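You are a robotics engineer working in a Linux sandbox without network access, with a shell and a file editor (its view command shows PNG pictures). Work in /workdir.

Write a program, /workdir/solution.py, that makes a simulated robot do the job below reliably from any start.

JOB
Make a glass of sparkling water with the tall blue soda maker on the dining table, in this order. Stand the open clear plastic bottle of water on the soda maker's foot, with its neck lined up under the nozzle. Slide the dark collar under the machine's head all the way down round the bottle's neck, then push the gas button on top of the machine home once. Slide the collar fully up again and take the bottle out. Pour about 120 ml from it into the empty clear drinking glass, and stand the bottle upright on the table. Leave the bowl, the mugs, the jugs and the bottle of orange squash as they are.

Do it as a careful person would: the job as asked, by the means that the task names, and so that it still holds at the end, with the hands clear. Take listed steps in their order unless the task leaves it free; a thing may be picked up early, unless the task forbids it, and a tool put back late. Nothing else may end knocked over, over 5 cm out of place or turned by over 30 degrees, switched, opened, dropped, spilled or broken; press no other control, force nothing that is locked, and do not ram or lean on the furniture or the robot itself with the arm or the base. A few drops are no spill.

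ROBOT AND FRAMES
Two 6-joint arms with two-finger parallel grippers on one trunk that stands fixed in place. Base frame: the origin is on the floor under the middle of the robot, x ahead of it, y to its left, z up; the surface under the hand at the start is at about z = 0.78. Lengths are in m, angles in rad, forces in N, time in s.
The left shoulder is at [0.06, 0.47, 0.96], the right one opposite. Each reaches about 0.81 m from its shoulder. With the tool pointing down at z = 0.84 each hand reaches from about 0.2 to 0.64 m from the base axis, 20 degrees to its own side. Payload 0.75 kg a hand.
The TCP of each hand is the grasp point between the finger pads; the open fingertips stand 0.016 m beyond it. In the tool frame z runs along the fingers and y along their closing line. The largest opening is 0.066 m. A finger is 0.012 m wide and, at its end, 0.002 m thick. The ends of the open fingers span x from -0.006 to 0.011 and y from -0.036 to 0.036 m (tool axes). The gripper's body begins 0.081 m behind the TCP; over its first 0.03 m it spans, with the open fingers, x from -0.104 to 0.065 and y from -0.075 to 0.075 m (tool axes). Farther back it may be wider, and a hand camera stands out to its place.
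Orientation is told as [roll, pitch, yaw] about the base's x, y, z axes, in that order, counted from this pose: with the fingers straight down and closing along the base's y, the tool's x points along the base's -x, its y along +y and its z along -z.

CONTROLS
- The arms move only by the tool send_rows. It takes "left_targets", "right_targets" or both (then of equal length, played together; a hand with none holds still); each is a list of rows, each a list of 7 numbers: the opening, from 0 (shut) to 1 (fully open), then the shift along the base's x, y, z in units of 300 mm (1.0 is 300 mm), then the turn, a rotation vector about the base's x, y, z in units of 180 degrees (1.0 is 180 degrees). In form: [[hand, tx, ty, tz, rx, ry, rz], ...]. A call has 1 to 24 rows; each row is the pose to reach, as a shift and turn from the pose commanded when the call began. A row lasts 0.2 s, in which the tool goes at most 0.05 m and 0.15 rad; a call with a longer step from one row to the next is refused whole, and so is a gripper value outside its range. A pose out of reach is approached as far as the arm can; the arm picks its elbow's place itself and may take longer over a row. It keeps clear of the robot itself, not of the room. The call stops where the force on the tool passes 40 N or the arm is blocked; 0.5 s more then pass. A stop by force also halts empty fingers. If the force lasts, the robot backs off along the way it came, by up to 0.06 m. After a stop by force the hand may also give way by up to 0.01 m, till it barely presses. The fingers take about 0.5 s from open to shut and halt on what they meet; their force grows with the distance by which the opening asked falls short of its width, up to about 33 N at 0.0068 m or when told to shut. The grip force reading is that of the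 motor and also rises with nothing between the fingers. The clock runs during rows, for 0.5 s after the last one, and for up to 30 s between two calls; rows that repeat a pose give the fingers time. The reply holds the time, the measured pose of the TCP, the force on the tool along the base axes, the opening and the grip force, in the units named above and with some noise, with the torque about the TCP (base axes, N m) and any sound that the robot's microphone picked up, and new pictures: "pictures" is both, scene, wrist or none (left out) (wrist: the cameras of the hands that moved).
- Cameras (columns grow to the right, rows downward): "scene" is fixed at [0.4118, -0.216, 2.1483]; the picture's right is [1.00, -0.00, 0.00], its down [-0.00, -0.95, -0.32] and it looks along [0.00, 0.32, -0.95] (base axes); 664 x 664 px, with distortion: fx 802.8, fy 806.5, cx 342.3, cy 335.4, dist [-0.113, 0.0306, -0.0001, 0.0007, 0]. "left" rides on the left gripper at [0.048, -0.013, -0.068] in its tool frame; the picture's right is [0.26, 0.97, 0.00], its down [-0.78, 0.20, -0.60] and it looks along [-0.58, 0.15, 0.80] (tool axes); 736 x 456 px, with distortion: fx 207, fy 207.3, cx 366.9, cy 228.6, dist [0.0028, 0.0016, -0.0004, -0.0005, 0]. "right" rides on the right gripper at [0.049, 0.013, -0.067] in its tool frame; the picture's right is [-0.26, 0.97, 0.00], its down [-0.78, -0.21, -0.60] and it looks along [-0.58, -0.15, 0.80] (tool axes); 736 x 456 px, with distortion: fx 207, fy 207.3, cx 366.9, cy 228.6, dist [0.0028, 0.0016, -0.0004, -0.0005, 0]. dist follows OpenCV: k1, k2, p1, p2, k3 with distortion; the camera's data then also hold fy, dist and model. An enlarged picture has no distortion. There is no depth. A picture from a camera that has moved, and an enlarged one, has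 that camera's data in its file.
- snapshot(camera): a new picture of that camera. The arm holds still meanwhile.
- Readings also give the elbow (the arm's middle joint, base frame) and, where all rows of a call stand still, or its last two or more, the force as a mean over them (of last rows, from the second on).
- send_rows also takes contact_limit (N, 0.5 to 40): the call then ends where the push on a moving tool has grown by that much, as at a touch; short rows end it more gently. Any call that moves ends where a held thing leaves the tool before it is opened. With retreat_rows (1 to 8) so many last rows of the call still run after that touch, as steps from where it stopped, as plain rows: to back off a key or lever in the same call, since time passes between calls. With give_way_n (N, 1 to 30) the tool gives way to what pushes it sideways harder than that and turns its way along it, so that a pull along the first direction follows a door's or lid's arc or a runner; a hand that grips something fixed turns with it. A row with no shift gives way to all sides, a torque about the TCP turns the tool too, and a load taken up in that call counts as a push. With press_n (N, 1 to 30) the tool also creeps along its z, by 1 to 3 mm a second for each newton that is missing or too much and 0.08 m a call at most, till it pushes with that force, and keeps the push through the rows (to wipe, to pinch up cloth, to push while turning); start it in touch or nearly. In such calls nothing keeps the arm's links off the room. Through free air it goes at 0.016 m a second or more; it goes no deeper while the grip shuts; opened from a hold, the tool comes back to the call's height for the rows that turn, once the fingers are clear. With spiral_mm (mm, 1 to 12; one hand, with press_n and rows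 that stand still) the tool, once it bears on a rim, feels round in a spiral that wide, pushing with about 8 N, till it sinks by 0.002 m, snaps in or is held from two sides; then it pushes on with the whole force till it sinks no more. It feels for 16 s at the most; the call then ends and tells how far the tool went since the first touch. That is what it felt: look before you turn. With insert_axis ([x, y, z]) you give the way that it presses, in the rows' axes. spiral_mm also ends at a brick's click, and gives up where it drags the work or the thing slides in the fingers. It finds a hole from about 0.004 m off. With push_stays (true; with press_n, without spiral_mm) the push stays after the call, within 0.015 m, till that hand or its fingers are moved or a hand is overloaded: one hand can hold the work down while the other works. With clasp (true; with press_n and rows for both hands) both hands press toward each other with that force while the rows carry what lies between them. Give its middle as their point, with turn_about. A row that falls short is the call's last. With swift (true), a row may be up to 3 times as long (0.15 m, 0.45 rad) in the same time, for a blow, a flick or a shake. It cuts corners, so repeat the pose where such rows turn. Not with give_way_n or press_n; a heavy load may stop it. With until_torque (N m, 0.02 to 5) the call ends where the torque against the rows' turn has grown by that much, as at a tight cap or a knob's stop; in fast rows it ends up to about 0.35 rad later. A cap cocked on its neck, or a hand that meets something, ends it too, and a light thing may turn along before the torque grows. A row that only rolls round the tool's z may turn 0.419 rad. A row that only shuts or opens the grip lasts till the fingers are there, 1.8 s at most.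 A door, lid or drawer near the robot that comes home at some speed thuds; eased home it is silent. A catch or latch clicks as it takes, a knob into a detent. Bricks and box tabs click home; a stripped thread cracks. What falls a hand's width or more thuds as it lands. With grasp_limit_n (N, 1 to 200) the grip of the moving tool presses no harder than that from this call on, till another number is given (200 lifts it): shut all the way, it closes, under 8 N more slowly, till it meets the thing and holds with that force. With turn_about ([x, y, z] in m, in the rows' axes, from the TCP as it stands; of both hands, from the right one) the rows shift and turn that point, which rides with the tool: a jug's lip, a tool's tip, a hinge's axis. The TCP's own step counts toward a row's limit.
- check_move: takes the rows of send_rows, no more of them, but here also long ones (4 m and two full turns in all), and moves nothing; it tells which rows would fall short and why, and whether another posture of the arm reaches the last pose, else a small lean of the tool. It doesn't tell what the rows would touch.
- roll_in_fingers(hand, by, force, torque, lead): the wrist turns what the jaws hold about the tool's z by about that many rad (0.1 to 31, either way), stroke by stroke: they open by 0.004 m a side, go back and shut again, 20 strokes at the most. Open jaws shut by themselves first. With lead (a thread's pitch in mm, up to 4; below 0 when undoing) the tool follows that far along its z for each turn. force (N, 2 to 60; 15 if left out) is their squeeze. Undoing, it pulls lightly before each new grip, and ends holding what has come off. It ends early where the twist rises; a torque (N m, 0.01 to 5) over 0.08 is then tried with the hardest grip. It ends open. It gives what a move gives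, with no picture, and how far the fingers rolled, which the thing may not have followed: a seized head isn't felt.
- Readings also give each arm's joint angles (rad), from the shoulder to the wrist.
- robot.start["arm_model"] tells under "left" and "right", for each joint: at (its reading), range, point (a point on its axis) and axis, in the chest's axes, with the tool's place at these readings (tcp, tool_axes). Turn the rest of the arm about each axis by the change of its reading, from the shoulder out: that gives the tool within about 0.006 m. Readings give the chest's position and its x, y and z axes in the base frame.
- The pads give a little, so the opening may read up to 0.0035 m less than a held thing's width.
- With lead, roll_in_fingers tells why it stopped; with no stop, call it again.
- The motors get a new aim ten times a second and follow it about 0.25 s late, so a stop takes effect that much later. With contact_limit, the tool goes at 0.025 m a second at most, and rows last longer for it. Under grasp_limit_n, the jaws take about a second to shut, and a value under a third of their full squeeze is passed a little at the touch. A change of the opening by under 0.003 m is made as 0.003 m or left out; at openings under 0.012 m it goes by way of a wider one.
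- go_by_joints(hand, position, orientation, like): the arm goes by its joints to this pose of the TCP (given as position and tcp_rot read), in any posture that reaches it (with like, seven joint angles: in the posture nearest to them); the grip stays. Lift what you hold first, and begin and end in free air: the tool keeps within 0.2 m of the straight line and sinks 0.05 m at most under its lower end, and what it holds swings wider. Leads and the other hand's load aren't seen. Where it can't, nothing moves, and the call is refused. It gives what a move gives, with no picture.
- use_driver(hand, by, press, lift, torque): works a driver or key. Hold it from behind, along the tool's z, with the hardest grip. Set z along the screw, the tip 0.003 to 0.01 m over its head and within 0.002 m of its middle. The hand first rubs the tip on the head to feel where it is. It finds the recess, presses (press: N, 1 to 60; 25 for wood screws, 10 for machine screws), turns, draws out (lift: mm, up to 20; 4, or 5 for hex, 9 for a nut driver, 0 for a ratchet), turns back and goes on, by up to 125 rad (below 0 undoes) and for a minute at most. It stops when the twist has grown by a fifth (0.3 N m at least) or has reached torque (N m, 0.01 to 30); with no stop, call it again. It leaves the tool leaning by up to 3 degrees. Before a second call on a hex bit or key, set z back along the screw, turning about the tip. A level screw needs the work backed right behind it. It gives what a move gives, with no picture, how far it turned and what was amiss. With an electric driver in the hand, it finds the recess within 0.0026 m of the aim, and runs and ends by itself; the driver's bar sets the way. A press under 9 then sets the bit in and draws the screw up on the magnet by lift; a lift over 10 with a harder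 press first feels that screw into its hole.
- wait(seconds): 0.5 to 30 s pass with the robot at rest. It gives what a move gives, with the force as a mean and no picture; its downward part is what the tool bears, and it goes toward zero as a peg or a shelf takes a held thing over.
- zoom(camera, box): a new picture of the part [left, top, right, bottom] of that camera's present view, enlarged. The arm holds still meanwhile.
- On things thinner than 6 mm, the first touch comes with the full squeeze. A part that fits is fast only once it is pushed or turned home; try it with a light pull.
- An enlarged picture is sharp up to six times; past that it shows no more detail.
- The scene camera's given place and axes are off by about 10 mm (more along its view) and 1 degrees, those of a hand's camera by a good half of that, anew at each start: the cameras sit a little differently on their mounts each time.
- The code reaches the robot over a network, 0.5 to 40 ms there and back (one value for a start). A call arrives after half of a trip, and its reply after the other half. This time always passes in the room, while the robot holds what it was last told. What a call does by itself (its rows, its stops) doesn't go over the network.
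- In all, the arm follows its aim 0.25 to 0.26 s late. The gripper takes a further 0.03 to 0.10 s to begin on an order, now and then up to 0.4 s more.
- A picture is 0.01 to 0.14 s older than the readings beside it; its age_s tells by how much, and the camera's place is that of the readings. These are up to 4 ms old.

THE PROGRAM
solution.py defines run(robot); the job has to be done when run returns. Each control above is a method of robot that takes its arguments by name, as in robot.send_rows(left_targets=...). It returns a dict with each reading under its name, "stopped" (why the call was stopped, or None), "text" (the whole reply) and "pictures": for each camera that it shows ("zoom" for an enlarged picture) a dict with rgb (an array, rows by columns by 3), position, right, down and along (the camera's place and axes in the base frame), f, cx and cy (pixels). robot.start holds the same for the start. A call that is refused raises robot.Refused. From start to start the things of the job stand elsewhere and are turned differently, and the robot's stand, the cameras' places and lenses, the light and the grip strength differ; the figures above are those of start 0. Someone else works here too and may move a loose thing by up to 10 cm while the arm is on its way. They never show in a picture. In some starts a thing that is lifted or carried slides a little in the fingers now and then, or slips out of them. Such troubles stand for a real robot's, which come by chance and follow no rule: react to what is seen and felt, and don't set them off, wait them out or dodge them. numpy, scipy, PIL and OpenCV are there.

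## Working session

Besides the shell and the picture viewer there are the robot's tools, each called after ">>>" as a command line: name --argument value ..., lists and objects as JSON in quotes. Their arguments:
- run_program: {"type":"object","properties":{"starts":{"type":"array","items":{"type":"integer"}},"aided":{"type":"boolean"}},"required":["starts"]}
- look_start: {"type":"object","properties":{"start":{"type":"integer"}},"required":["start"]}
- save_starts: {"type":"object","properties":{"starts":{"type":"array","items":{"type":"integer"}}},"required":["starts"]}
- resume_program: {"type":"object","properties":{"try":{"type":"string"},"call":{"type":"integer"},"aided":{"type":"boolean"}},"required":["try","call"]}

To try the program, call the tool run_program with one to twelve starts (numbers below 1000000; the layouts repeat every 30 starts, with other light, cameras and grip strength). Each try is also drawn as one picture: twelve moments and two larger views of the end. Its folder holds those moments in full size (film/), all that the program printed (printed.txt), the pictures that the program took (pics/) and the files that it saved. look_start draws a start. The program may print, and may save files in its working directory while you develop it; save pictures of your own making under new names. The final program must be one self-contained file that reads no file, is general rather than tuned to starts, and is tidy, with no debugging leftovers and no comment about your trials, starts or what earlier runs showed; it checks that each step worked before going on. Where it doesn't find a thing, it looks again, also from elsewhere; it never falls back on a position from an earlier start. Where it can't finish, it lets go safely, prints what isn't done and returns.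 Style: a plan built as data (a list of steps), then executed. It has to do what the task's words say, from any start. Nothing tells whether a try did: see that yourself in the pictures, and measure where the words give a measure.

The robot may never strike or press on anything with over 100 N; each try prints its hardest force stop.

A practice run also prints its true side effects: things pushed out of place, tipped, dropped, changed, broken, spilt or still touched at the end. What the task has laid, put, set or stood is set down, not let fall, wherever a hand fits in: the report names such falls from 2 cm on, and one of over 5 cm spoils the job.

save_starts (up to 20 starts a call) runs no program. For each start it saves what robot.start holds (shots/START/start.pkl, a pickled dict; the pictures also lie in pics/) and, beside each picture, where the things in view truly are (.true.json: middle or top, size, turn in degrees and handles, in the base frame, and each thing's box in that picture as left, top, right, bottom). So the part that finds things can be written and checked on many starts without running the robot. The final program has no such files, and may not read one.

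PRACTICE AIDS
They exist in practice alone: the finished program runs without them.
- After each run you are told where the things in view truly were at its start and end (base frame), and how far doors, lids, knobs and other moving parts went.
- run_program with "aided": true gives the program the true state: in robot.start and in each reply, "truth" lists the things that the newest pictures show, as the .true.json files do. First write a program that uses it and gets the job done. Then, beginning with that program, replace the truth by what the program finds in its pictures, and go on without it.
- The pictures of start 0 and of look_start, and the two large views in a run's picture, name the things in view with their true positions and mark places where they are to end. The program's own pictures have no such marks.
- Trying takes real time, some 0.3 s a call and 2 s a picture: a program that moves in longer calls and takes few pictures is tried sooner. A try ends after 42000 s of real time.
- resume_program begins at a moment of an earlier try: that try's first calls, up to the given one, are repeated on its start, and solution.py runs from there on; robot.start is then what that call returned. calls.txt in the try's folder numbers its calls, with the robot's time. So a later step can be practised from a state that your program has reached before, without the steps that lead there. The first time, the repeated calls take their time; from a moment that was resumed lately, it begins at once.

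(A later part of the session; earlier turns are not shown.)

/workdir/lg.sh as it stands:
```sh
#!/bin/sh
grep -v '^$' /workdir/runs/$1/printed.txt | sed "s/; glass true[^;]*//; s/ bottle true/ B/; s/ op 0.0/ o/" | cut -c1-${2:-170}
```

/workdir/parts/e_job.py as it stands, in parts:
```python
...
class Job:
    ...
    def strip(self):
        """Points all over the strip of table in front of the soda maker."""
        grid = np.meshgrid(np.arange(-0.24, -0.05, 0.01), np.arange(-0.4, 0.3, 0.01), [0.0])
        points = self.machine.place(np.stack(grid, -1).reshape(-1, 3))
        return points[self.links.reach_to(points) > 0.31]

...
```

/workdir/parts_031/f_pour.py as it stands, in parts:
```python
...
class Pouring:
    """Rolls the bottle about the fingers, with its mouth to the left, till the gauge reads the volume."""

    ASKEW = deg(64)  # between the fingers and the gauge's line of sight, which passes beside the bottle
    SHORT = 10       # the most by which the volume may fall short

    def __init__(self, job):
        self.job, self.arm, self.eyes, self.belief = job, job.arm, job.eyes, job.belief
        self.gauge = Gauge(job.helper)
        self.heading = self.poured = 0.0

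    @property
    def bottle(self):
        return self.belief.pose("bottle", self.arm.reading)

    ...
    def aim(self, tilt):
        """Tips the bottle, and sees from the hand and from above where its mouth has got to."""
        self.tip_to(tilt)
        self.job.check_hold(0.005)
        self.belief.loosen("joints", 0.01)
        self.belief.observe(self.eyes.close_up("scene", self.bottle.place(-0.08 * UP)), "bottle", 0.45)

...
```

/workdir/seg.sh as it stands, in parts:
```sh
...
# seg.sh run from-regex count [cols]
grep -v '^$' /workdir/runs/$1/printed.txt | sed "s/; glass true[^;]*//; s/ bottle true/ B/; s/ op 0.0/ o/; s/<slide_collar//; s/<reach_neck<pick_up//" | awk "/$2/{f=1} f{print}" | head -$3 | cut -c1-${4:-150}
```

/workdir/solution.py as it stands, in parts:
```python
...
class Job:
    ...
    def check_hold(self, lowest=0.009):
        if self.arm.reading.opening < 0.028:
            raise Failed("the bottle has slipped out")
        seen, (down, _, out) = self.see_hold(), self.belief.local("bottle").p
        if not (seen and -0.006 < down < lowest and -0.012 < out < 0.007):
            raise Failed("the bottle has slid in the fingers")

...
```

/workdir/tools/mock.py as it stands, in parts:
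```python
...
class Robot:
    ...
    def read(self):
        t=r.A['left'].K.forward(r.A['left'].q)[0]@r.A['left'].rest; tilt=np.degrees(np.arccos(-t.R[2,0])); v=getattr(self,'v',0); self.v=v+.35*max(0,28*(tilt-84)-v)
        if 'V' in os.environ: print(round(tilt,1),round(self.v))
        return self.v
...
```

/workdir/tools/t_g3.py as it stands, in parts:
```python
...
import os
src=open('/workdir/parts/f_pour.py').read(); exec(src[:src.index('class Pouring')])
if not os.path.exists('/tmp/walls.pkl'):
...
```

View /workdir/view/a.png

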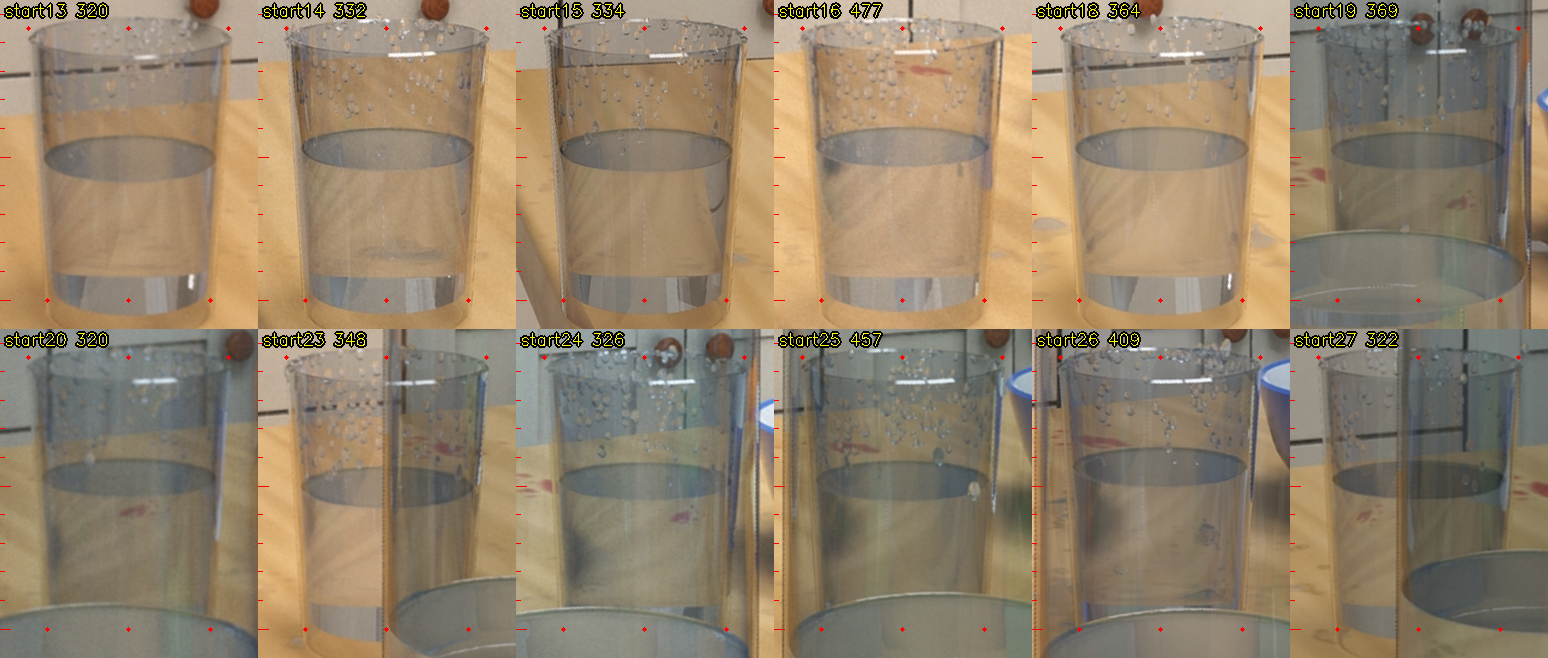

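```bash
cd /workdir; ./lg.sh 033_start16 230 | awk '/set_down/{f=1} f{print}' | sed 's/<seat_bottle<carry_out//; s/<reach_neck<pick_up//' | head -120 | cut -c1-200
```

```text
60 t56 move<settle<set_down [0.6, 1.6, 237.0] F[-15, 6, -2] pitch -2.4 roll 1.4 o349
61 t56 move<settle<set_down [0.3, 0.3, 236.9] F[-14, 4, -2] pitch -2.4 roll 1.3 o349
   62 look ('bottle',) -> 1.0 [0.87, 0.76] base [-1.6, 0.2, 20.7] held [2.8, -0.7, -2.3] [0.4, 2.2] lean [-0.1, 0.1] B [0.0, 1.0, 138.0] tilt 1 err [-1.7, -0.6, -3.3]; collar 0.0006/-0.0000
63 t58 move<set_down [-0.4, 0.4, 236.2] F[2, 0, 2] pitch -2.9 roll 1.9 o349
64 t59 move<push<set_down [-0.5, 0.6, 236.2] F[4, 0, 3] pitch -2.9 roll 1.9 o349
65 t60 push<set_down [-0.8, 0.8, 233.6] F[2, 0, 5] pitch -3.0 roll 2.0 o349
66 t61 push<set_down [-0.9, 0.8, 229.4] F[2, -1, 4] pitch -3.2 roll 2.2 o349
67 t62 push<set_down [-1.2, 0.7, 229.5] F[0, 0, 6] pitch -3.8 roll 2.8 o349
68 t63 push<set_down [-1.2, 0.8, 229.5] F[-1, 2, 8] pitch -4.4 roll 3.4 o349
69 t64 set_grip<let_go<set_down [-1.2, 0.9, 229.5] F[4, 0, 3] pitch -4.5 roll 3.5 o349
70 t66 set_grip<let_go<set_down [-1.2, 1.0, 229.5] F[0, -1, 0] pitch -4.5 roll 3.5 o659
71 t67 move<glide<let_go<set_down [-20.3, 6.9, 228.7] F[15, -3, -8] pitch -4.5 roll 3.5 o659
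72 t68 move<glide<let_go<set_down [-38.7, 10.6, 229.2] F[14, -3, -7] pitch -4.5 roll 3.5 o659
73 t69 move<glide<let_go<set_down [-59.5, 19.1, 230.2] F[13, -5, -7] pitch -4.7 roll 3.7 o659
   74 look ('bottle',) -> 1.0 [0.8, 0.6] base [6.0, -0.8, 15.2] B [4.0, 0.0, 130.0] tilt 0 err [2.0, -0.8, -0.8]; collar 0.0007/-0.0000
75 t71 move<let_go<set_down [-156.7, 49.3, 228.3] F[11, -4, -9] pitch -5.0 roll 3.8 o659
Trying to stand the bottle under the nozzle: the bottle's neck is not under the nozzle.
76 t73 move<recover<carry_out [-235.5, 75.7, 227.1] F[11, -7, -8] pitch -4.6 roll 3.4 o659
77 t75 swing<rise<park<recover<carry_out [-205.3, 65.8, 333.6] F[4, -3, -10] pitch 5.2 roll 6.5 o659
78 t76 swing<rise<park<recover<carry_out [-237.9, 340.2, 334.4] F[2, 0, -8] pitch 5.3 roll 6.6 o659
   80 locate ('bottle',) -> 0.0 [0.68, 0.32, 0.23, 0.23] base [7.2, -2.0, 15.2] B [4.0, 0.0, 130.0] tilt 0 err [3.3, -2.0, -0.8]; collar 0.0007/-0.0000
81 t79 swing<rise<recover<carry_out [-203.8, 67.8, 335.5] F[3, -1, -4] pitch 5.2 roll 6.5 o659
   82 look () -> 1.0 [0.89] B [4.0, 0.0, 130.0] tilt 0 err [1.9, -1.2, -0.8]; collar 0.0007/-0.0000
83 t81 move<go [-148.8, 47.4, 225.0] F[-11, 4, 5] pitch 0.5 roll 1.9 o659
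84 t82 move<settle<halt [-144.4, 47.7, 229.8] F[-1, 0, -13] pitch -0.5 roll 0.9 o659
   85 look ('bottle',) -> 1.0 [0.91, 0.63] base [4.1, -0.2, 15.2] B [4.0, 0.0, 130.0] tilt 0 err [0.1, -0.1, -0.8]; collar 0.0007/-0.0000
86 t85 move<settle<halt [-62.8, 22.9, 227.8] F[-13, 3, 3] pitch -0.2 roll 1.1 o659
87 t86 move<settle<halt [-62.3, 21.0, 227.5] F[-1, 2, -12] pitch 0.2 roll 1.3 o659
   88 look ('bottle',) -> 1.0 [0.85, 0.6] base [7.3, -0.0, 14.1] B [4.0, 0.0, 130.0] tilt 0 err [3.3, 0.0, -1.9]; collar 0.0007/-0.0000
89 t88 move<glide [-43.8, 15.4, 228.7] F[-12, 6, 2] pitch -0.3 roll 1.1 o659
90 t89 move<glide [-27.0, 10.0, 227.1] F[-13, 4, 3] pitch 0.2 roll 1.6 o659
   91 look ('bottle',) -> 1.0 [0.84, 0.76] base [4.9, 0.2, 14.3] B [4.0, 0.0, 130.0] tilt 0 err [0.9, 0.2, -1.7]; collar 0.0007/-0.0000
92 t91 move<glide [-9.3, 4.9, 227.4] F[-14, 4, 2] pitch 0.2 roll 1.4 o659
93 t92 move<glide [4.9, 0.9, 227.9] F[-14, 5, 2] pitch 0.2 roll 1.4 o659
   94 look ('bottle',) -> 1.0 [0.94, 0.69] base [5.6, -0.1, 14.5] B [4.0, 0.0, 130.0] tilt 0 err [1.7, -0.0, -1.5]; collar 0.0007/-0.0000
95 t94 set_grip<pick_up [6.4, 0.4, 228.9] F[-8, 4, 3] pitch 0.2 roll 1.4 o355
96 t96 move<pick_up [6.9, 0.8, 233.6] F[-1, -1, -16] pitch 0.2 roll 1.4 o352
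   97 look ('bottle',) -> 1.0 [0.93, 0.76] base [4.6, 1.5, 19.1] held [1.6, 0.5, 0.4] [0.1, 0.4] lean [0.7, -0.1] B [5.0, -1.0, 134.0] tilt 0 err [1.1, 2.2, -1.0]; collar 0.0007/-0.0000
98 t97 move<settle<shift [5.8, 1.1, 237.0] F[18, -6, -12] pitch -0.6 roll 0.5 o349
   99 look ('bottle',) -> 1.0 [0.92, 0.66] base [6.6, 1.4, 22.2] held [2.0, 0.4, 0.3] [0.0, 0.5] lean [-0.1, -0.0] B [5.0, -1.0, 137.0] tilt 1 err [1.5, 2.4, -0.8]; collar 0.0007/-0.0000
100 t98 move<shift [-0.7, 0.3, 235.9] F[17, -5, -12] pitch -0.3 roll 0.9 o349
   101 look ('bottle',) -> 1.0 [0.84, 0.68] base [-1.7, -0.4, 21.0] held [1.9, 0.3, 0.1] [0.0, 0.5] lean [0.3, 0.2] B [-2.0, -2.0, 136.0] tilt 1 err [0.9, 2.2, -1.0]; collar 0.0007/-0.0000
102 t101 move<set_down [-2.3, -0.7, 233.5] F[2, 0, 4] pitch -0.6 roll 0.8 o349
103 t102 move<push<set_down [-2.9, -0.2, 231.9] F[3, -1, 4] pitch -0.7 roll 0.8 o349
104 t102 push<set_down [-2.8, -0.5, 230.5] F[-1, -1, 5] pitch -1.0 roll 0.7 o349
105 t103 push<set_down [-2.8, -0.9, 230.5] F[1, 0, 7] pitch -1.5 roll 0.9 o349
106 t104 push<set_down [-2.8, -1.0, 230.4] F[1, 0, 9] pitch -2.1 roll 1.3 o349
107 t105 set_grip<let_go<set_down [-2.8, -1.4, 230.4] F[3, -3, 4] pitch -2.1 roll 1.3 o349
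108 t108 set_grip<let_go<set_down [-2.7, -1.4, 230.4] F[0, 0, 0] pitch -2.1 roll 1.3 o659
109 t109 move<glide<let_go<set_down [-31.7, 9.4, 229.9] F[15, -4, -8] pitch -2.2 roll 1.4 o659
110 t110 move<glide<let_go<set_down [-57.7, 15.6, 231.6] F[13, -4, -7] pitch -1.9 roll 1.1 o659
   111 look ('bottle',) -> 1.0 [0.84, 0.71] base [-1.1, -5.2, 15.1] B [-2.0, -5.0, 130.0] tilt 0 err [1.0, -0.1, -0.9]; collar 0.0008/-0.0000
112 t112 move<let_go<set_down [-155.2, 47.2, 229.3] F[12, -3, -8] pitch -2.4 roll 1.3 o659
Trying to stand the bottle under the nozzle: the bottle's neck is not under the nozzle.
113 t114 move<recover<carry_out [-237.3, 74.2, 229.8] F[10, -6, -12] pitch -2.6 roll 1.4 o659
114 t115 swing<rise<park<recover<carry_out [-205.5, 65.0, 333.5] F[4, 0, -10] pitch 5.2 roll 6.4 o659
115 t117 swing<rise<park<recover<carry_out [-234.8, 340.2, 334.6] F[4, 2, -4] pitch 5.2 roll 6.4 o659
   117 locate ('bottle',) -> 0.0 [0.67, 0.24, 0.31, 0.29] base [-1.1, -5.2, 15.1] B [-2.0, -5.0, 130.0] tilt 0 err [1.0, -0.2, -0.9]; collar 0.0008/-0.0000
118 t119 swing<rise<recover<carry_out [-205.0, 67.4, 335.6] F[2, -1, -4] pitch 5.1 roll 6.3 o659
   119 look () -> 1.0 [0.87] B [-2.0, -5.0, 130.0] tilt 0 err [1.0, -0.0, -0.9]; collar 0.0008/-0.0000
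120 t122 move<go [-152.1, 48.9, 226.4] F[-11, 4, 4] pitch 0.4 roll 1.9 o659
121 t123 move<settle<halt [-152.6, 45.5, 228.4] F[0, -2, -9] pitch -0.3 roll 1.0 o659
   122 look ('bottle',) -> 0.0 [0.88, 0.58] base [-1.5, -5.1, 15.1] B [-2.0, -5.0, 130.0] tilt 0 err [0.6, -0.0, -0.9]; collar 0.0008/-0.0000
123 t125 move<settle<halt [-68.6, 17.0, 228.3] F[-11, 4, 2] pitch -0.2 roll 0.9 o659
   124 look ('bottle',) -> 1.0 [0.91, 0.72] base [-0.3, -5.5, 14.2] B [-2.0, -5.0, 130.0] tilt 0 err [1.7, -0.4, -1.8]; collar 0.0008/-0.0000
125 t127 move<glide [-50.8, 10.4, 226.9] F[-13, 5, 1] pitch 0.0 roll 1.4 o659
126 t128 move<glide [-34.8, 5.7, 228.6] F[-13, 3, 2] pitch 0.0 roll 1.3 o659
   127 look ('bottle',) -> 1.0 [0.81, 0.75] base [-0.9, -5.1, 14.0] B [-2.0, -5.0, 130.0] tilt 0 err [1.2, -0.0, -2.0]; collar 0.0008/-0.0000
128 t130 move<glide [-17.0, 0.2, 227.3] F[-14, 4, 2] pitch -0.2 roll 1.1 o659
129 t131 move<glide [-0.5, -3.9, 226.6] F[-13, 6, 3] pitch -0.0 roll 1.4 o659
   130 look ('bottle',) -> 1.0 [0.91, 0.62] base [2.8, -5.0, 15.0] B [-2.0, -5.0, 130.0] tilt 0 err [4.8, -0.0, -1.0]; collar 0.0008/-0.0000
131 t132 move<settle [3.6, -5.5, 227.9] F[-13, 4, 3] pitch 0.0 roll 1.2 o659
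132 t134 set_grip<pick_up [5.1, -5.7, 228.3] F[-9, 5, 3] pitch 0.1 roll 1.3 o349
133 t135 move<pick_up [4.8, -7.1, 231.0] F[0, 1, -15] pitch 0.7 roll 1.9 o346
   134 look ('bottle',) -> 1.0 [0.94, 0.79] base [-4.5, -5.9, 16.1] held [2.7, -0.3, -4.9] [0.6, 0.2] lean [1.1, -0.1] B [-1.0, -7.0, 132.0] tilt 0 err [-1.3, 0.9, -1.9]; collar 0.0008/-0.0000
135 t137 move<settle<shift [0.5, -8.4, 236.7] F[18, -5, -11] pitch -0.0 roll 1.0 o346
   136 look ('bottle',) -> 1.0 [0.89, 0.82] base [-5.3, -7.1, 20.7] held [2.9, -0.6, -5.3] [0.6, 0.1] lean [0.1, -0.1] B [-4.0, -8.0, 137.0] tilt 1 err [-1.0, 0.8, -2.3]; collar 0.0008/-0.0000
137 t138 move<shift [5.3, -0.8, 238.9] F[-14, 5, -2] pitch 0.3 roll 1.2 o346
   138 look ('bottle',) -> 1.0 [0.85, 0.79] base [-1.8, 0.3, 22.1] held [3.8, -0.6, -5.7] [0.5, 0.1] lean [0.4, -0.0] B [1.0, -1.0, 139.0] tilt 1 err [-2.0, 1.3, -2.9]; collar 0.0008/-0.0000
139 t140 move<set_down [6.1, 0.1, 236.1] F[3, -1, 3] pitch -0.0 roll 0.9 o346
140 t141 move<push<set_down [6.1, 0.1, 235.8] F[-1, 0, 2] pitch -0.0 roll 0.9 o346
141 t142 push<set_down [6.5, 0.3, 231.9] F[2, -1, 4] pitch -0.0 roll 0.9 o346
142 t143 push<set_down [5.9, 0.4, 230.4] F[2, -2, 4] pitch -0.4 roll 0.5 o346
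143 t144 push<set_down [6.0, 0.4, 230.4] F[1, -1, 6] pitch -0.9 roll 0.1 o346
144 t144 push<set_down [6.1, 0.3, 230.4] F[-5, 2, 7] pitch -1.4 roll 0.5 o342
145 t145 set_grip<let_go<set_down [6.2, 0.4, 230.4] F[1, -1, 1] pitch -1.5 roll 0.6 o342
146 t147 set_grip<let_go<set_down [6.1, 0.4, 230.4] F[1, 0, 1] pitch -1.6 roll 0.7 o659
147 t149 move<glide<let_go<set_down [-12.2, 5.7, 232.4] F[16, -4, -6] pitch -1.9 roll 1.0 o659
148 t150 move<glide<let_go<set_down [-32.0, 11.8, 230.4] F[14, -4, -8] pitch -1.5 roll 0.6 o659
149 t151 move<glide<let_go<set_down [-51.1, 17.7, 229.6] F[13, -4, -7] pitch -1.5 roll 0.7 o659
   150 look ('bottle',) -> 1.0 [0.85, 0.72] base [5.6, -1.0, 15.1] B [5.0, -1.0, 130.0] tilt 0 err [0.6, 0.0, -0.9]; collar 0.0009/-0.0000
151 t153 move<let_go<set_down [-145.7, 47.9, 226.7] F[12, -4, -8] pitch -1.6 roll 0.8 o659
Trying to stand the bottle under the nozzle: the bottle's neck is not under the nozzle.
152 t154 move<recover<carry_out [-235.8, 77.8, 229.0] F[12, -6, -12] pitch -2.0 roll 1.1 o659
153 t156 swing<rise<park<recover<carry_out [-203.4, 68.5, 333.1] F[3, 0, -11] pitch 5.1 roll 6.2 o659
154 t158 swing<rise<park<recover<carry_out [-233.4, 339.6, 334.5] F[4, 0, -8] pitch 5.2 roll 6.2 o659
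   156 locate ('bottle',) -> 0.0 [0.67, 0.24, 0.31, 0.32] base [5.6, -1.0, 15.1] B [5.0, -1.0, 130.0] tilt 0 err [0.6, 0.0, -0.9]; collar 0.0009/-0.0000
157 t160 swing<rise<recover<carry_out [-203.9, 66.6, 334.8] F[4, 0, -9] pitch 5.3 roll 6.3 o659
   158 look () -> 1.0 [0.89] B [5.0, -1.0, 130.0] tilt 0 err [0.6, 0.1, -0.9]; collar 0.0009/-0.0000
159 t162 move<go [-147.5, 55.1, 226.6] F[-11, 2, 5] pitch 0.4 roll 1.8 o659
160 t163 move<settle<halt [-144.1, 47.1, 227.8] F[-11, 4, 6] pitch -0.1 roll 1.2 o659
   161 look ('bottle',) -> 1.0 [0.89, 0.6] base [5.1, -1.2, 15.1] B [5.0, -1.0, 130.0] tilt 0 err [0.2, -0.1, -0.9]; collar 0.0009/-0.0000
162 t166 move<settle<halt [-62.4, 18.5, 226.1] F[-13, 5, 2] pitch 0.1 roll 1.1 o659
163 t167 move<settle<halt [-61.2, 19.8, 226.4] F[-4, 0, -11] pitch 0.2 roll 1.0 o659
164 t168 move<settle<halt [-61.1, 21.2, 226.7] F[13, -4, -8] pitch 0.2 roll 1.2 o659
165 t169 move<settle<halt [-62.1, 19.6, 229.0] F[13, -3, -7] pitch -0.1 roll 0.8 o659
   166 look ('bottle',) -> 1.0 [0.91, 0.61] base [8.5, -0.9, 14.3] B [5.0, -1.0, 130.0] tilt 0 err [3.5, 0.1, -1.7]; collar 0.0009/-0.0000
167 t171 move<glide [-43.8, 14.8, 228.9] F[-13, 2, 2] pitch -0.4 roll 0.7 o659
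168 t172 move<glide [-26.1, 10.1, 227.7] F[-13, 4, 3] pitch 0.0 roll 1.2 o659
   169 look ('bottle',) -> 1.0 [0.81, 0.75] base [5.9, -0.7, 14.3] B [5.0, -1.0, 130.0] tilt 0 err [0.9, 0.4, -1.7]; collar 0.0009/-0.0000
170 t173 move<glide [-9.1, 5.0, 228.2] F[-14, 5, 2] pitch 0.2 roll 1.3 o659
171 t174 move<glide [5.2, -1.2, 227.6] F[-13, 5, 4] pitch -0.1 roll 1.0 o659
   172 look ('bottle',) -> 1.0 [0.88, 0.6] base [9.1, -0.6, 15.0] B [5.0, -1.0, 130.0] tilt 0 err [4.2, 0.5, -1.0]; collar 0.0009/-0.0000
173 t176 move<settle [9.5, -1.5, 228.3] F[-14, 3, 2] pitch -0.1 roll 0.8 o659
174 t177 set_grip<pick_up [10.0, -0.9, 228.5] F[-13, 4, 3] pitch -0.1 roll 0.8 o349
175 t179 move<pick_up [11.2, -0.1, 230.4] F[1, 0, -17] pitch 0.6 roll 1.5 o346
   176 look ('bottle',) -> 1.0 [0.9, 0.76] base [5.1, 1.8, 16.6] held [1.6, 0.7, -2.1] [0.3, 0.5] lean [1.2, -0.2] B [6.0, -1.0, 132.0] tilt 1 err [1.5, 2.4, -1.4]; collar 0.0009/-0.0000
177 t180 move<settle<shift [7.5, 0.7, 233.6] F[18, -7, -11] pitch -0.3 roll 0.7 o346
178 t181 move<settle<shift [6.6, 1.1, 234.5] F[15, -5, -14] pitch -0.3 roll 0.6 o346
   179 look ('bottle',) -> 1.0 [0.89, 0.71] base [2.7, 1.8, 19.8] held [1.7, 0.7, -2.3] [0.3, 0.7] lean [0.5, 0.2] B [2.0, 0.0, 135.0] tilt 1 err [1.7, 2.1, -1.2]; collar 0.0009/-0.0000
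```

```bash
cd /workdir; ./lg.sh 033_start25 230 | awk '/Done: take the bottle out/{f=1} f{print}' | sed 's/<pour<carry_out//; s/<reach_neck<pick_up//' | grep -v "glide\|settle" | head -70 | cut -c1-190; echo; ./lg.sh 033_start26 230 | sed -n 18,62p | cut -c1-170
```

```text
Done: take the bottle out.
235 t263 move<carry [-169.7, -63.3, 241.8] F[13, -10, -12] pitch -0.2 roll 2.5 o347
   236 look ('bottle',) -> 1.0 [0.9, 0.78] base [-173.4, -60.2, 24.9] held [2.7, 0.3, -2.0] [-0.3, 0.7] lean [0.7, -0.3] B [-171.0, -63.0, 142.0] tilt 1 err [-0.9, 2.3, -3.1]; collar 0.0005/
237 t266 move<carry [-103.2, -2.7, 241.9] F[-13, 6, -2] pitch -0.9 roll 1.8 o347
   238 look ('bottle',) -> 1.0 [0.94, 0.62] base [-99.6, -4.6, 28.6] held [3.1, 0.4, -1.6] [0.1, -0.2] lean [-1.6, 0.5] B [-103.0, -4.0, 143.0] tilt 2 err [0.3, 0.4, -0.4]; collar 0.0005/0.0
   239 look ('bottle',) -> 1.0 [0.9, 0.64] base [-99.3, -5.4, 28.6] held [2.9, 0.5, -1.5] [0.3, -0.4] lean [-1.6, 0.7] B [-103.0, -4.0, 143.0] tilt 2 err [0.5, 0.0, -0.5]; collar 0.0005/0.00
240 t270 move [-100.9, 2.2, 240.5] F[-7, 11, -1] pitch 0.5 roll 3.1 o339
241 t274 tip_to<aim [-101.1, 62.9, 230.0] F[4, -5, 0] pitch 0.5 roll 35.1 o339
   242 look ('bottle',) -> 1.0 [0.98, 0.61] base [-109.2, -58.0, 45.3] held [5.2, 0.4, -3.0] [-0.2, -0.7] lean [0.9, 31.3] B [-107.0, 3.0, 142.0] tilt 33 err [-0.0, 1.4, -1.3]; collar 0.0005
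243 t277 tip_to [-101.4, -0.1, 244.2] F[-8, 12, -2] pitch 0.6 roll 3.9 o339
244 t281 move [-101.4, -8.1, 242.7] F[12, -9, -13] pitch 0.9 roll 2.4 o339
Trying to pour 120 ml into the glass: the bottle has slid in the fingers.
   249 look ('bottle',) -> 1.0 [0.99, 0.67] base [-139.7, -12.3, 9.1] held [5.3, 0.1, -3.9] [0.3, -1.0] lean [-0.7, 0.8] B [-140.0, -11.0, 123.0] tilt 2 err [-1.1, 0.4, 0.1]; collar 0.0005/0
   250 look ('bottle',) -> 1.0 [0.98, 0.67] base [-139.4, -12.6, 8.4] held [5.7, 0.0, -4.1] [0.3, -1.2] lean [-0.9, 0.9] B [-140.0, -11.0, 123.0] tilt 2 err [-1.1, 0.3, -0.6]; collar 0.0005/
251 t287 move<set_down<recover<carry_out [-139.4, -11.8, 220.6] F[3, 0, 4] pitch -0.1 roll 2.2 o339
252 t288 move<push<set_down<recover<carry_out [-139.7, -11.7, 218.7] F[3, 0, 6] pitch -0.2 roll 2.2 o339
253 t289 push<set_down<recover<carry_out [-139.6, -11.9, 218.6] F[-3, 0, 9] pitch -0.9 roll 2.1 o339
254 t290 push<set_down<recover<carry_out [-139.5, -12.0, 218.6] F[-3, 2, 9] pitch -1.5 roll 2.2 o339
255 t291 set_grip<let_go<set_down<recover<carry_out [-139.4, -12.1, 218.6] F[-1, 2, 0] pitch -1.5 roll 2.2 o339
256 t293 set_grip<let_go<set_down<recover<carry_out [-139.4, -12.0, 217.7] F[1, 0, -3] pitch -1.3 roll 2.2 o659
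   260 look ('bottle',) -> 1.0 [0.86, 0.71] base [-141.0, -11.3, 0.4] B [-138.0, -13.0, 114.0] tilt 0 err [-3.0, 1.7, 0.4]; collar 0.0005/0.0005
261 t299 move<let_go<set_down<recover<carry_out [-269.1, 83.8, 217.0] F[11, -5, -9] pitch -1.2 roll 1.9 o659
262 t301 swing<rise<park<recover<carry_out [-253.9, 71.9, 334.1] F[1, -3, -11] pitch 4.9 roll 5.9 o659
263 t303 swing<rise<park<recover<carry_out [-231.3, 442.5, 335.9] F[4, 2, -8] pitch 5.1 roll 6.0 o659
   265 locate ('bottle',) -> 1.0 [0.64, 0.81, 0.81, 0.81] base [-138.0, -13.4, 0.4] B [-138.0, -13.0, 114.0] tilt 0 err [0.0, -0.4, 0.4]; collar 0.0005/0.0005
266 t306 swing<rise<recover<carry_out [-226.0, 119.2, 337.9] F[-1, 0, -6] pitch 4.8 roll 5.9 o659
   267 look () -> 1.0 [0.85] B [-138.0, -13.0, 114.0] tilt 0 err [0.0, -0.5, 0.4]; collar 0.0005/0.0005
268 t307 swing<rise<park<prepare<_prepare2 [-227.4, 118.2, 339.2] F[-2, -1, 0] pitch 4.6 roll 5.4 o659
269 t309 swing<rise<park<prepare<_prepare2 [-232.7, 442.1, 338.2] F[4, 2, -5] pitch 4.8 roll 5.6 o659
   270 locate ('glass',) -> 1.0 [0.98, 0.98, 0.98] B [-138.0, -13.0, 114.0] tilt 0 err [-0.0, -0.5, 0.4]; collar 0.0005/0.0005
272 t312 swing<rise<go<set_up<prepare<_prepare2 [-376.5, -368.5, 339.2] F[4, 12, 4] pitch 4.9 roll 5.5 o659
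273 t312 swing<rise<go<set_up<prepare<_prepare2 [-366.0, -375.4, 339.3] F[5, 11, 4] pitch 4.6 roll 5.3 o659
274 t314 move<go<set_up<prepare<_prepare2 [-329.4, -318.0, 206.8] F[-7, -11, -1] pitch 26.5 roll 26.7 o659
   275 look ('machine',) -> 1.0 [0.91, 0.75, 0.8] B [-138.0, -13.0, 114.0] tilt 0 err [-0.0, -0.5, 0.4]; collar 0.0005/-0.0000
   277 locate ('bottle',) -> 1.0 [0.83, 0.83, 0.83] base [-138.0, -13.4, 0.4] B [-138.0, -13.0, 114.0] tilt 0 err [0.1, -0.4, 0.4]; collar 0.0005/0.0005
278 t316 swing<rise<go<take_out [-233.2, 442.9, 339.6] F[1, 3, -3] pitch 4.7 roll 5.5 o659
279 t318 swing<rise<go<take_out [-254.1, 74.0, 341.8] F[1, 2, 1] pitch 4.1 roll 5.0 o659
280 t320 move<go<take_out [-267.6, 81.2, 210.3] F[2, -1, 10] pitch 0.7 roll 1.3 o659
   282 locate ('bottle',) -> 1.0 [0.84, 0.84, 0.84] base [-138.0, -13.4, 0.4] B [-138.0, -13.0, 114.0] tilt 0 err [0.0, -0.5, 0.4]; collar 0.0005/0.0005
   283 look ('bottle',) -> 1.0 [0.87, 0.73] base [-144.5, -10.1, 0.2] B [-138.0, -13.0, 114.0] tilt 0 err [-6.5, 2.9, 0.2]; collar 0.0005/0.0005
   287 locate ('bottle',) -> 1.0 [0.8, 0.8, 0.8] base [-138.0, -13.4, 0.4] B [-138.0, -13.0, 114.0] tilt 0 err [-0.0, -0.4, 0.4]; collar 0.0005/0.0005
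   288 look ('bottle',) -> 1.0 [0.8, 0.65] base [-143.1, -11.2, 1.3] B [-138.0, -13.0, 114.0] tilt 0 err [-5.1, 1.8, 1.3]; collar 0.0005/0.0005
   291 look ('bottle',) -> 1.0 [0.93, 0.67] base [-140.7, -13.0, 0.7] B [-138.0, -13.0, 114.0] tilt 0 err [-2.7, -0.1, 0.7]; collar 0.0005/0.0005
   294 look ('bottle',) -> 1.0 [0.9, 0.59] base [-140.2, -12.5, 0.6] B [-138.0, -13.0, 114.0] tilt 0 err [-2.1, 0.5, 0.6]; collar 0.0005/0.0005
296 t336 set_grip<pick_up<take_out [-140.7, -13.1, 217.0] F[7, -5, -1] pitch -0.5 roll 1.6 o355
297 t337 move<pick_up<take_out [-140.7, -13.8, 236.5] F[0, 1, -18] pitch 0.1 roll 2.3 o351
   298 look ('bottle',) -> 1.0 [0.97, 0.66] base [-140.7, -12.9, 20.1] held [3.6, -0.2, -0.8] [-0.2, 0.3] lean [0.2, -0.3] B [-139.0, -14.0, 133.0] tilt 0 err [-1.3, 0.6, 1.1]; collar 0.0005
300 t341 move<carry [-168.0, -9.5, 243.5] F[13, -9, -12] pitch -0.5 roll 2.3 o347
   301 look ('bottle',) -> 1.0 [0.94, 0.66] base [-168.6, -8.5, 27.2] held [3.4, -0.2, -0.6] [-0.3, 0.6] lean [0.0, -0.1] B [-167.0, -10.0, 139.0] tilt 0 err [-1.6, 1.2, 2.2]; collar 0.0005/
302 t343 move<carry [-103.8, 0.5, 242.3] F[-11, 7, -2] pitch -0.7 roll 2.4 o347
   303 look ('bottle',) -> 1.0 [0.93, 0.65] base [-101.7, -2.7, 25.0] held [4.4, -0.1, -1.0] [-0.1, 0.0] lean [-0.7, 0.6] B [-103.0, -1.0, 138.0] tilt 0 err [-0.1, -0.5, 1.0]; collar 0.0005/
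   304 look ('bottle',) -> 1.0 [0.91, 0.59] base [-101.3, -2.6, 23.7] held [5.1, 0.1, -0.6] [-0.1, 0.1] lean [-0.7, 0.6] B [-103.0, 0.0, 137.0] tilt 0 err [0.3, -1.5, 0.7]; collar 0.0005/0.0
Trying to pour 120 ml into the glass: the bottle has slid in the fingers.
   309 look ('bottle',) -> 1.0 [0.95, 0.73] base [-140.0, 1.9, 9.7] held [3.6, -0.0, -0.6] [-0.1, 0.3] lean [-0.3, -0.2] B [-140.0, 1.0, 123.0] tilt 1 err [-0.6, 0.4, 0.7]; collar 0.0005/0.0
   310 look ('bottle',) -> 1.0 [0.95, 0.73] base [-140.0, 1.9, 9.2] held [3.9, -0.1, -0.6] [-0.1, 0.3] lean [-0.4, -0.2] B [-140.0, 1.0, 123.0] tilt 1 err [-0.6, 0.4, 0.2]; collar 0.0005/0.0
   311 look ('bottle',) -> 1.0 [0.97, 0.73] base [-139.8, 2.2, 8.8] held [4.2, -0.1, -0.8] [-0.1, 0.2] lean [-0.4, -0.2] B [-140.0, 1.0, 123.0] tilt 1 err [-0.7, 0.7, -0.2]; collar 0.0005/0.
312 t352 move<set_down<recover<carry_out [-140.3, 0.6, 218.4] F[2, -2, 4] pitch -0.5 roll 1.9 o347
313 t353 move<push<set_down<recover<carry_out [-140.5, 0.6, 216.9] F[0, 1, 4] pitch -0.3 roll 1.9 o347
314 t354 push<set_down<recover<carry_out [-140.4, 0.4, 216.9] F[-2, 1, 6] pitch -0.9 roll 1.8 o347
315 t355 push<set_down<recover<carry_out [-140.2, 0.4, 216.8] F[-4, 2, 9] pitch -1.6 roll 2.0 o347
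316 t356 set_grip<let_go<set_down<recover<carry_out [-139.8, 0.6, 216.8] F[-3, 2, 5] pitch -1.7 roll 2.1 o347
317 t358 set_grip<let_go<set_down<recover<carry_out [-140.0, 0.8, 216.3] F[2, -2, -4] pitch -1.5 roll 2.0 o659
   321 look ('bottle',) -> 1.0 [0.86, 0.68] base [-142.0, 3.2, 0.2] B [-139.0, 2.0, 114.0] tilt 0 err [-3.0, 1.2, 0.2]; collar 0.0005/0.0005
322 t364 move<let_go<set_down<recover<carry_out [-270.0, 94.2, 215.1] F[9, -6, -9] pitch -1.4 roll 2.3 o659
323 t366 swing<rise<park<recover<carry_out [-250.0, 79.6, 333.6] F[3, -3, -11] pitch 5.2 roll 6.1 o659
324 t368 swing<rise<park<recover<carry_out [-233.4, 443.1, 336.2] F[2, 0, -4] pitch 5.0 roll 6.0 o659
   326 locate ('bottle',) -> 1.0 [0.64, 0.81, 0.81, 0.81] base [-139.3, 1.6, 0.3] B [-139.0, 2.0, 114.0] tilt 0 err [-0.3, -0.4, 0.3]; collar 0.0005/0.0005
327 t371 swing<rise<recover<carry_out [-227.7, 119.2, 338.2] F[-1, 1, -2] pitch 4.7 roll 5.8 o659
   328 look () -> 1.0 [0.85] B [-139.0, 2.0, 114.0] tilt 0 err [-0.3, -0.4, 0.3]; collar 0.0005/0.0005
329 t372 swing<rise<park<prepare<_prepare2 [-228.6, 117.7, 337.1] F[-2, 0, -8] pitch 4.8 roll 5.5 o659

21 t23 move<settle<halt<reach_neck<pick_up<fetch<reach_neck<pick_up [-162.8, -344.4, 212.3] F[-10, -8, 3] pitch -0.0 roll 2.2 o66
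   22 locate ('bottle',) -> 1.0 [0.75, 0.75, 0.75] base [-110.1, -299.0, 0.2] B [-109.0, -297.0, 114.0] tilt 0 err [-1.1, -2.0, 0.2]; collar 0.0006/-0.0000
   23 look ('bottle',) -> 1.0 [0.94, 0.68] base [-110.9, -300.5, 0.6] B [-109.0, -297.0, 114.0] tilt 0 err [-2.0, -3.5, 0.6]; collar 0.0006/-0.0000
24 t25 move<glide<reach_neck<pick_up<fetch<reach_neck<pick_up<seat_ [-149.1, -336.1, 215.0] F[-10, -7, 3] pitch -0.1 roll 2.0 o66
25 t26 move<glide<reach_neck<pick_up<fetch<reach_neck<pick_up<seat_ [-135.5, -324.2, 214.2] F[-8, -9, 2] pitch 0.2 roll 2.5 o66
   26 look ('bottle',) -> 1.0 [0.94, 0.8] base [-110.4, -300.7, 0.9] B [-109.0, -297.0, 114.0] tilt 0 err [-1.4, -3.6, 0.9]; collar 0.0006/-0.0000
27 t28 move<glide<reach_neck<pick_up<fetch<reach_neck<pick_up<seat_ [-123.0, -312.7, 213.4] F[-8, -10, 3] pitch 0.2 roll 2.4 o66
28 t29 move<glide<reach_neck<pick_up<fetch<reach_neck<pick_up<seat_ [-110.6, -299.4, 213.5] F[-8, -7, 6] pitch 0.1 roll 2.4 o66
   29 look ('bottle',) -> 1.0 [0.88, 0.78] base [-109.6, -300.0, 0.7] B [-109.0, -297.0, 114.0] tilt 0 err [-0.7, -3.0, 0.7]; collar 0.0006/-0.0000
30 t31 set_grip<pick_up<fetch<reach_neck<pick_up<seat_bottle<carry_ [-110.1, -298.6, 213.3] F[-6, -7, 2] pitch 0.1 roll 2.1 o388
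31 t34 move<pick_up<fetch<reach_neck<pick_up<seat_bottle<carry_out [-110.6, -298.9, 251.4] F[1, 0, 3] pitch -1.8 roll 1.2 o !! stopped in row 9 (right hand): the held thi
32 t36 set_grip<let_go<recover<fetch<reach_neck<pick_up<seat_bottle [-110.6, -298.9, 251.4] F[0, 0, 1] pitch -1.8 roll 1.2 o656
33 t37 move<glide<let_go<recover<fetch<reach_neck<pick_up<seat_bott [-127.0, -310.5, 258.9] F[10, 11, -6] pitch -3.1 roll 1.6 o656
34 t38 move<glide<let_go<recover<fetch<reach_neck<pick_up<seat_bott [-140.1, -326.4, 253.4] F[10, 10, -5] pitch -2.0 roll 1.1 o656
35 t39 move<glide<let_go<recover<fetch<reach_neck<pick_up<seat_bott [-156.5, -337.2, 251.7] F[11, 8, -5] pitch -2.0 roll 1.2 o656
   36 look ('bottle',) -> 1.0 [0.85, 0.68] base [-104.0, -295.2, 0.2] B [-108.0, -295.0, 114.0] tilt 0 err [4.0, -0.2, 0.2]; collar 0.0006/-0.0000
37 t42 move<let_go<recover<fetch<reach_neck<pick_up<seat_bottle<car [-233.7, -399.9, 251.9] F[7, 9, -5] pitch -1.6 roll 1.0 o656
38 t43 swing<rise<park<recover<fetch<reach_neck<pick_up<seat_bottle [-284.4, -444.6, 334.3] F[2, 3, -10] pitch 5.1 roll 6.9 o656
39 t45 swing<rise<park<recover<fetch<reach_neck<pick_up<seat_bottle [-247.1, -846.8, 338.4] F[-7, 5, -4] pitch 4.7 roll 6.4 o656
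   41 locate ('bottle',) -> 1.0 [0.7, 0.8, 0.8, 0.8] base [-108.4, -295.8, 0.5] B [-108.0, -295.0, 114.0] tilt 0 err [-0.5, -0.7, 0.5]; collar 0.0006/-0.0000
42 t48 swing<rise<recover<fetch<reach_neck<pick_up<seat_bottle<carr [-324.1, -406.3, 338.1] F[4, 3, -4] pitch 4.9 roll 6.7 o656
   43 look () -> 1.0 [0.93] B [-108.0, -295.0, 114.0] tilt 0 err [-0.4, -0.7, 0.5]; collar 0.0006/-0.0000
44 t50 swing<rise<park<fetch<reach_neck<pick_up<seat_bottle<carry_o [-328.0, -406.2, 339.6] F[-2, -1, 0] pitch 4.5 roll 6.3 o656
45 t52 swing<rise<park<fetch<reach_neck<pick_up<seat_bottle<carry_o [-246.9, -845.9, 342.1] F[-6, 5, -1] pitch 4.1 roll 5.8 o656
Trying to stand the bottle under the nozzle: stopped in row 9 (right hand): the held thing left the tool; the commanded pose is now the measured one.
46 t53 move<recover<carry_out [-261.1, 424.5, 340.5] F[11, 5, 2] pitch 4.3 roll 5.5 o66
47 t54 swing<rise<park<recover<carry_out [-238.2, 437.7, 338.8] F[-9, -4, -4] pitch 4.8 roll 6.0 o66
48 t55 swing<rise<park<recover<carry_out [-237.8, 437.9, 338.9] F[-9, -4, -3] pitch 4.7 roll 5.9 o66
   50 locate ('bottle',) -> 1.0 [0.69, 0.78, 0.78, 0.78] base [-108.5, -295.8, 0.3] B [-108.0, -295.0, 114.0] tilt 0 err [-0.5, -0.7, 0.3]; collar 0.0006/-0.0000
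51 t58 swing<rise<recover<carry_out [-225.4, 118.4, 342.0] F[-2, 1, 2] pitch 4.0 roll 5.2 o66
   52 look () -> 1.0 [0.92] B [-108.0, -295.0, 114.0] tilt 0 err [-0.4, -0.8, 0.3]; collar 0.0006/-0.0000
   53 locate ('bottle',) -> 1.0 [0.77, 0.77, 0.77] base [-108.4, -295.7, 0.4] B [-108.0, -295.0, 114.0] tilt 0 err [-0.4, -0.6, 0.4]; collar 0.0006/-0.0000
54 t60 swing<rise<park<fetch<reach_neck<pick_up<seat_bottle<carry_o [-228.0, 115.5, 342.4] F[-3, 1, 4] pitch 3.8 roll 5.0 o66
55 t61 swing<rise<park<fetch<reach_neck<pick_up<seat_bottle<carry_o [-236.6, 436.7, 340.6] F[-5, -3, -3] pitch 4.2 roll 5.5 o66
57 t64 swing<rise<fetch<reach_neck<pick_up<seat_bottle<carry_out [-326.4, -406.0, 338.8] F[6, 4, -4] pitch 4.9 roll 6.6 o656
   58 look ('machine',) -> 1.0 [0.53, 0.94, 0.93] B [-108.0, -295.0, 114.0] tilt 0 err [-0.4, -0.6, 0.4]; collar 0.0006/-0.0000
   59 locate ('bottle',) -> 1.0 [0.8, 0.8, 0.8] base [-108.9, -296.6, 0.1] B [-108.0, -295.0, 114.0] tilt 0 err [-0.9, -1.5, 0.1]; collar 0.0006/-0.0000
60 t68 move<go<reach_neck<pick_up<fetch<reach_neck<pick_up<seat_bot [-230.4, -403.4, 211.5] F[-9, -4, 6] pitch 0.3 roll 1.8 o656
   61 locate ('bottle',) -> 1.0 [0.8, 0.8, 0.8] base [-108.9, -296.5, 0.2] B [-108.0, -295.0, 114.0] tilt 0 err [-0.9, -1.4, 0.2]; collar 0.0006/-0.0000
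   62 look ('bottle',) -> 1.0 [0.88, 0.7] base [-107.2, -297.2, 0.2] B [-108.0, -295.0, 114.0] tilt 0 err [0.7, -2.2, 0.2]; collar 0.0006/-0.0000
63 t71 move<settle<halt<reach_neck<pick_up<fetch<reach_neck<pick_up [-160.6, -342.0, 213.0] F[-8, -8, 4] pitch -0.3 roll 1.8 o656
64 t72 move<settle<halt<reach_neck<pick_up<fetch<reach_neck<pick_up [-159.8, -344.1, 209.0] F[9, 8, -10] pitch 0.5 roll 2.6 o656
65 t73 move<settle<halt<reach_neck<pick_up<fetch<reach_neck<pick_up [-160.0, -343.3, 213.6] F[0, -1, -8] pitch 0.3 roll 2.5 o656
   66 locate ('bottle',) -> 1.0 [0.79, 0.79, 0.79] base [-107.9, -297.2, 0.2] B [-108.0, -295.0, 114.0] tilt 0 err [0.1, -2.1, 0.2]; collar 0.0006/-0.0000
   67 look ('bottle',) -> 1.0 [0.96, 0.7] base [-108.7, -298.6, 1.3] B [-108.0, -295.0, 114.0] tilt 0 err [-0.7, -3.5, 1.3]; collar 0.0006/-0.0000
```

```bash
cd /workdir; for r in runs/033_* runs/028_*; do python3 - $r <<'E'
import sys,re
L=[l for l in open(sys.argv[1]+'/printed.txt') if l.strip()]
try: i=[k for k,l in enumerate(L) if l.startswith('Done: take the bottle out')][0]
except: sys.exit()
out=[]
for l in L[i:]:
    if 'gauge' in l: out.append('|') if out[-1]!='|' else None
    m=re.search(r'held \[(-?[\d.]+), (-?[\d.]+), (-?[\d.]+)\].*bottle true \[[^\]]*\] tilt (\d+) err \[[^,]*,[^,]*, (-?[\d.]+)',l)
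    if m: out.append(m.group(1)+('@'+m.group(4) if int(m.group(4))>10 else ''))
    if l.startswith('Trying'): out.append('TRY')
print(sys.argv[1][5:], ' '.join(out))
E
done; grep -h "set_grip<pick_up" runs/033_*/printed.txt | sed 's/.* op //' | sort | uniq -c
```

```text
033_start13 2.2 2.2 2.3 2.1@33 2.3@55 2.2@69 | 2.6 2.1
033_start14 3.0 3.1 4.1@32 3.8@56 4.0@69 | 3.6 3.4
033_start15 -0.7 -0.7 -0.4@30 -0.0@55 -0.8@69 | 3.4 3.4 3.1
033_start16 0.1 -0.2 2.9@33 3.2@56 3.6@68 | 3.6 3.6
033_start18 3.0 3.1 3.5 3.7@33 3.5@55 2.9@68 | 3.6 3.2
033_start19 2.3 1.9 1.9 2.2 1.5@32 2.6@55 2.3@66 | 3.7 3.7
033_start20 0.0 0.0 -0.6 1.0 -0.3@32 0.1@55 -0.2@68 | 0.3 0.1
033_start23 1.8 1.7 1.5 2.9@33 2.7@55 2.7@68 | 7.2 7.4
033_start24 1.3 2.0 1.9 2.7 2.3@32 2.9@55 2.8@67 | 2.9 3.0
033_start25 2.7 3.1 2.9 5.2@33 TRY 5.3 5.7 3.6 3.4 4.4 5.1 TRY 3.6 3.9 4.2 3.4 3.5 3.6 3.6 3.9@33 3.8@55 4.0@68 | 4.5 4.5
033_start26 2.5 3.4 3.4 3.7@32 3.6@55 3.0@68 | 4.1 3.6
033_start27 1.3 0.9 0.6 0.5 2.1@32 2.0@55 1.7@68 | 3.4 3.3
028_start10 -0.5 -0.4 -0.4 -0.3@31 0.3@55 0.8@68 | 0.6 0.7
028_start31 2.5 2.9 2.9 3.7@33 3.2@54 4.0@68 | 4.2 4.0
028_start33 3.8 3.8 3.9 3.9@31 3.6@56 3.9@68 | 4.3 3.9
028_start34 TRY 1.8 2.0 2.0 2.6 1.6 1.7@32 2.7@54 2.8@68 | 3.4 3.4
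028_start35 1.2 2.0 2.5@31 1.5@56 1.8@69 | 2.8 2.9
028_start38 2.8 2.7 2.8 2.2@32 2.7@55 2.2@68 | 3.0 3.5
028_start41 2.2 2.4 2.0 2.8@32 3.6@56 3.3@68 | 3.6 4.0
028_start42 3.1 3.3 3.0 2.9@31 2.4@56 3.3@68 | 4.0 4.1
028_start43 0.2 0.5 0.8 0.1@32 -0.2@54 -0.6@68 TRY 1.0 1.1 1.0 1.0 -0.0 0.1 0.2 0.5@31 -0.1@55 -0.8@67 TRY 0.8 0.8 0.7 0.6 -2.1 -2.1 -1.9 -2.4@30 -1.9@54 -2.1@67 TRY -0.2 -1.0 -1.4 -1.6 -1.7@30 -1.2@54 -1.2@68 TRY 0.1 0.6 0.8 1.0 -0.9 -0.7 -0.9 -1.2@31 -0.9@54 -0.7@67 | -0.1 0.5
028_start44 3.0 2.6 3.3@31 2.8@55 2.7@69 | 3.4 3.4
028_start45 2.5 1.4 1.5@31 1.6@56 3.2@69 | 7.3 6.5 6.1
      2 0.0349
      3 0.0355
      1 0.0361
      2 0.0362
      1 0.0364
      1 0.0365
      3 0.0367
      1 0.0368
      1 0.0369
      3 0.0371
      1 0.0372
      6 0.0374
      1 0.0376
      2 0.0377
      1 0.0381
      1 0.0384
      1 0.0386
      1 0.0388
      1 0.0403
```

```bash
cd /workdir; python3 - <<'E'
import sys; sys.path.insert(0,'tools'); from sub import *
s=open('parts/f_pour.py').read()
s=s.replace("check_hold(0.005)","check_hold(self.FIRM)")
s=s.replace("""    SHORT = 10       # the most by which the volume may fall short
""","""    SHORT = 10       # the most by which the volume may fall short
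    FIRM = 0.006     # the most by which the bottle may have slid down in the fingers
""")
open('parts/f_pour.py','w').write(s)
E
./build.sh; cp -r parts parts_034; python3 -m pyflakes solution.py 2>&1 | head; awk 'length>120{print FILENAME": "FNR": "length}' solution.py; wc solution.py; python3 - <<'E'
import re,ast
s=open('/workdir/solution.py').read(); t=ast.parse(s)
names=set()
for n in ast.walk(t):
    if isinstance(n,(ast.FunctionDef,ast.ClassDef)): names.add(n.name)
    if isinstance(n,ast.Name) and isinstance(n.ctx,ast.Store): names.add(n.id)
    if isinstance(n,ast.Attribute) and isinstance(n.ctx,ast.Store): names.add(n.attr)
print([n for n in names if len(re.findall(r'\b'+n+r'\b',s))<2])
E
grep -n "open(\|pickle\|truth\|start [0-9]\|print" solution.py; timeout 500 python3 tools/mock.py 0 2>&1 | tail -3
```

```text
python3.13: No module named pyflakes
solution.py: 520: 131
 1506  7735 69412 solution.py
['__matmul__']
1458:            print(f"The glass holds about {self.poured:.0f} ml.")
1494:        print(f"Trying to {step.what}: {trouble}.")
1504:            print("Not done: " + "; ".join(rest.what for rest in PLAN[index:]) + ".")
1506:        print(f"Done: {step.what}.")
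Done: pour 120 ml into the glass.
Done: stand the bottle on the table.
== start 0 t 333 calls 344 limit margin 0.15
```

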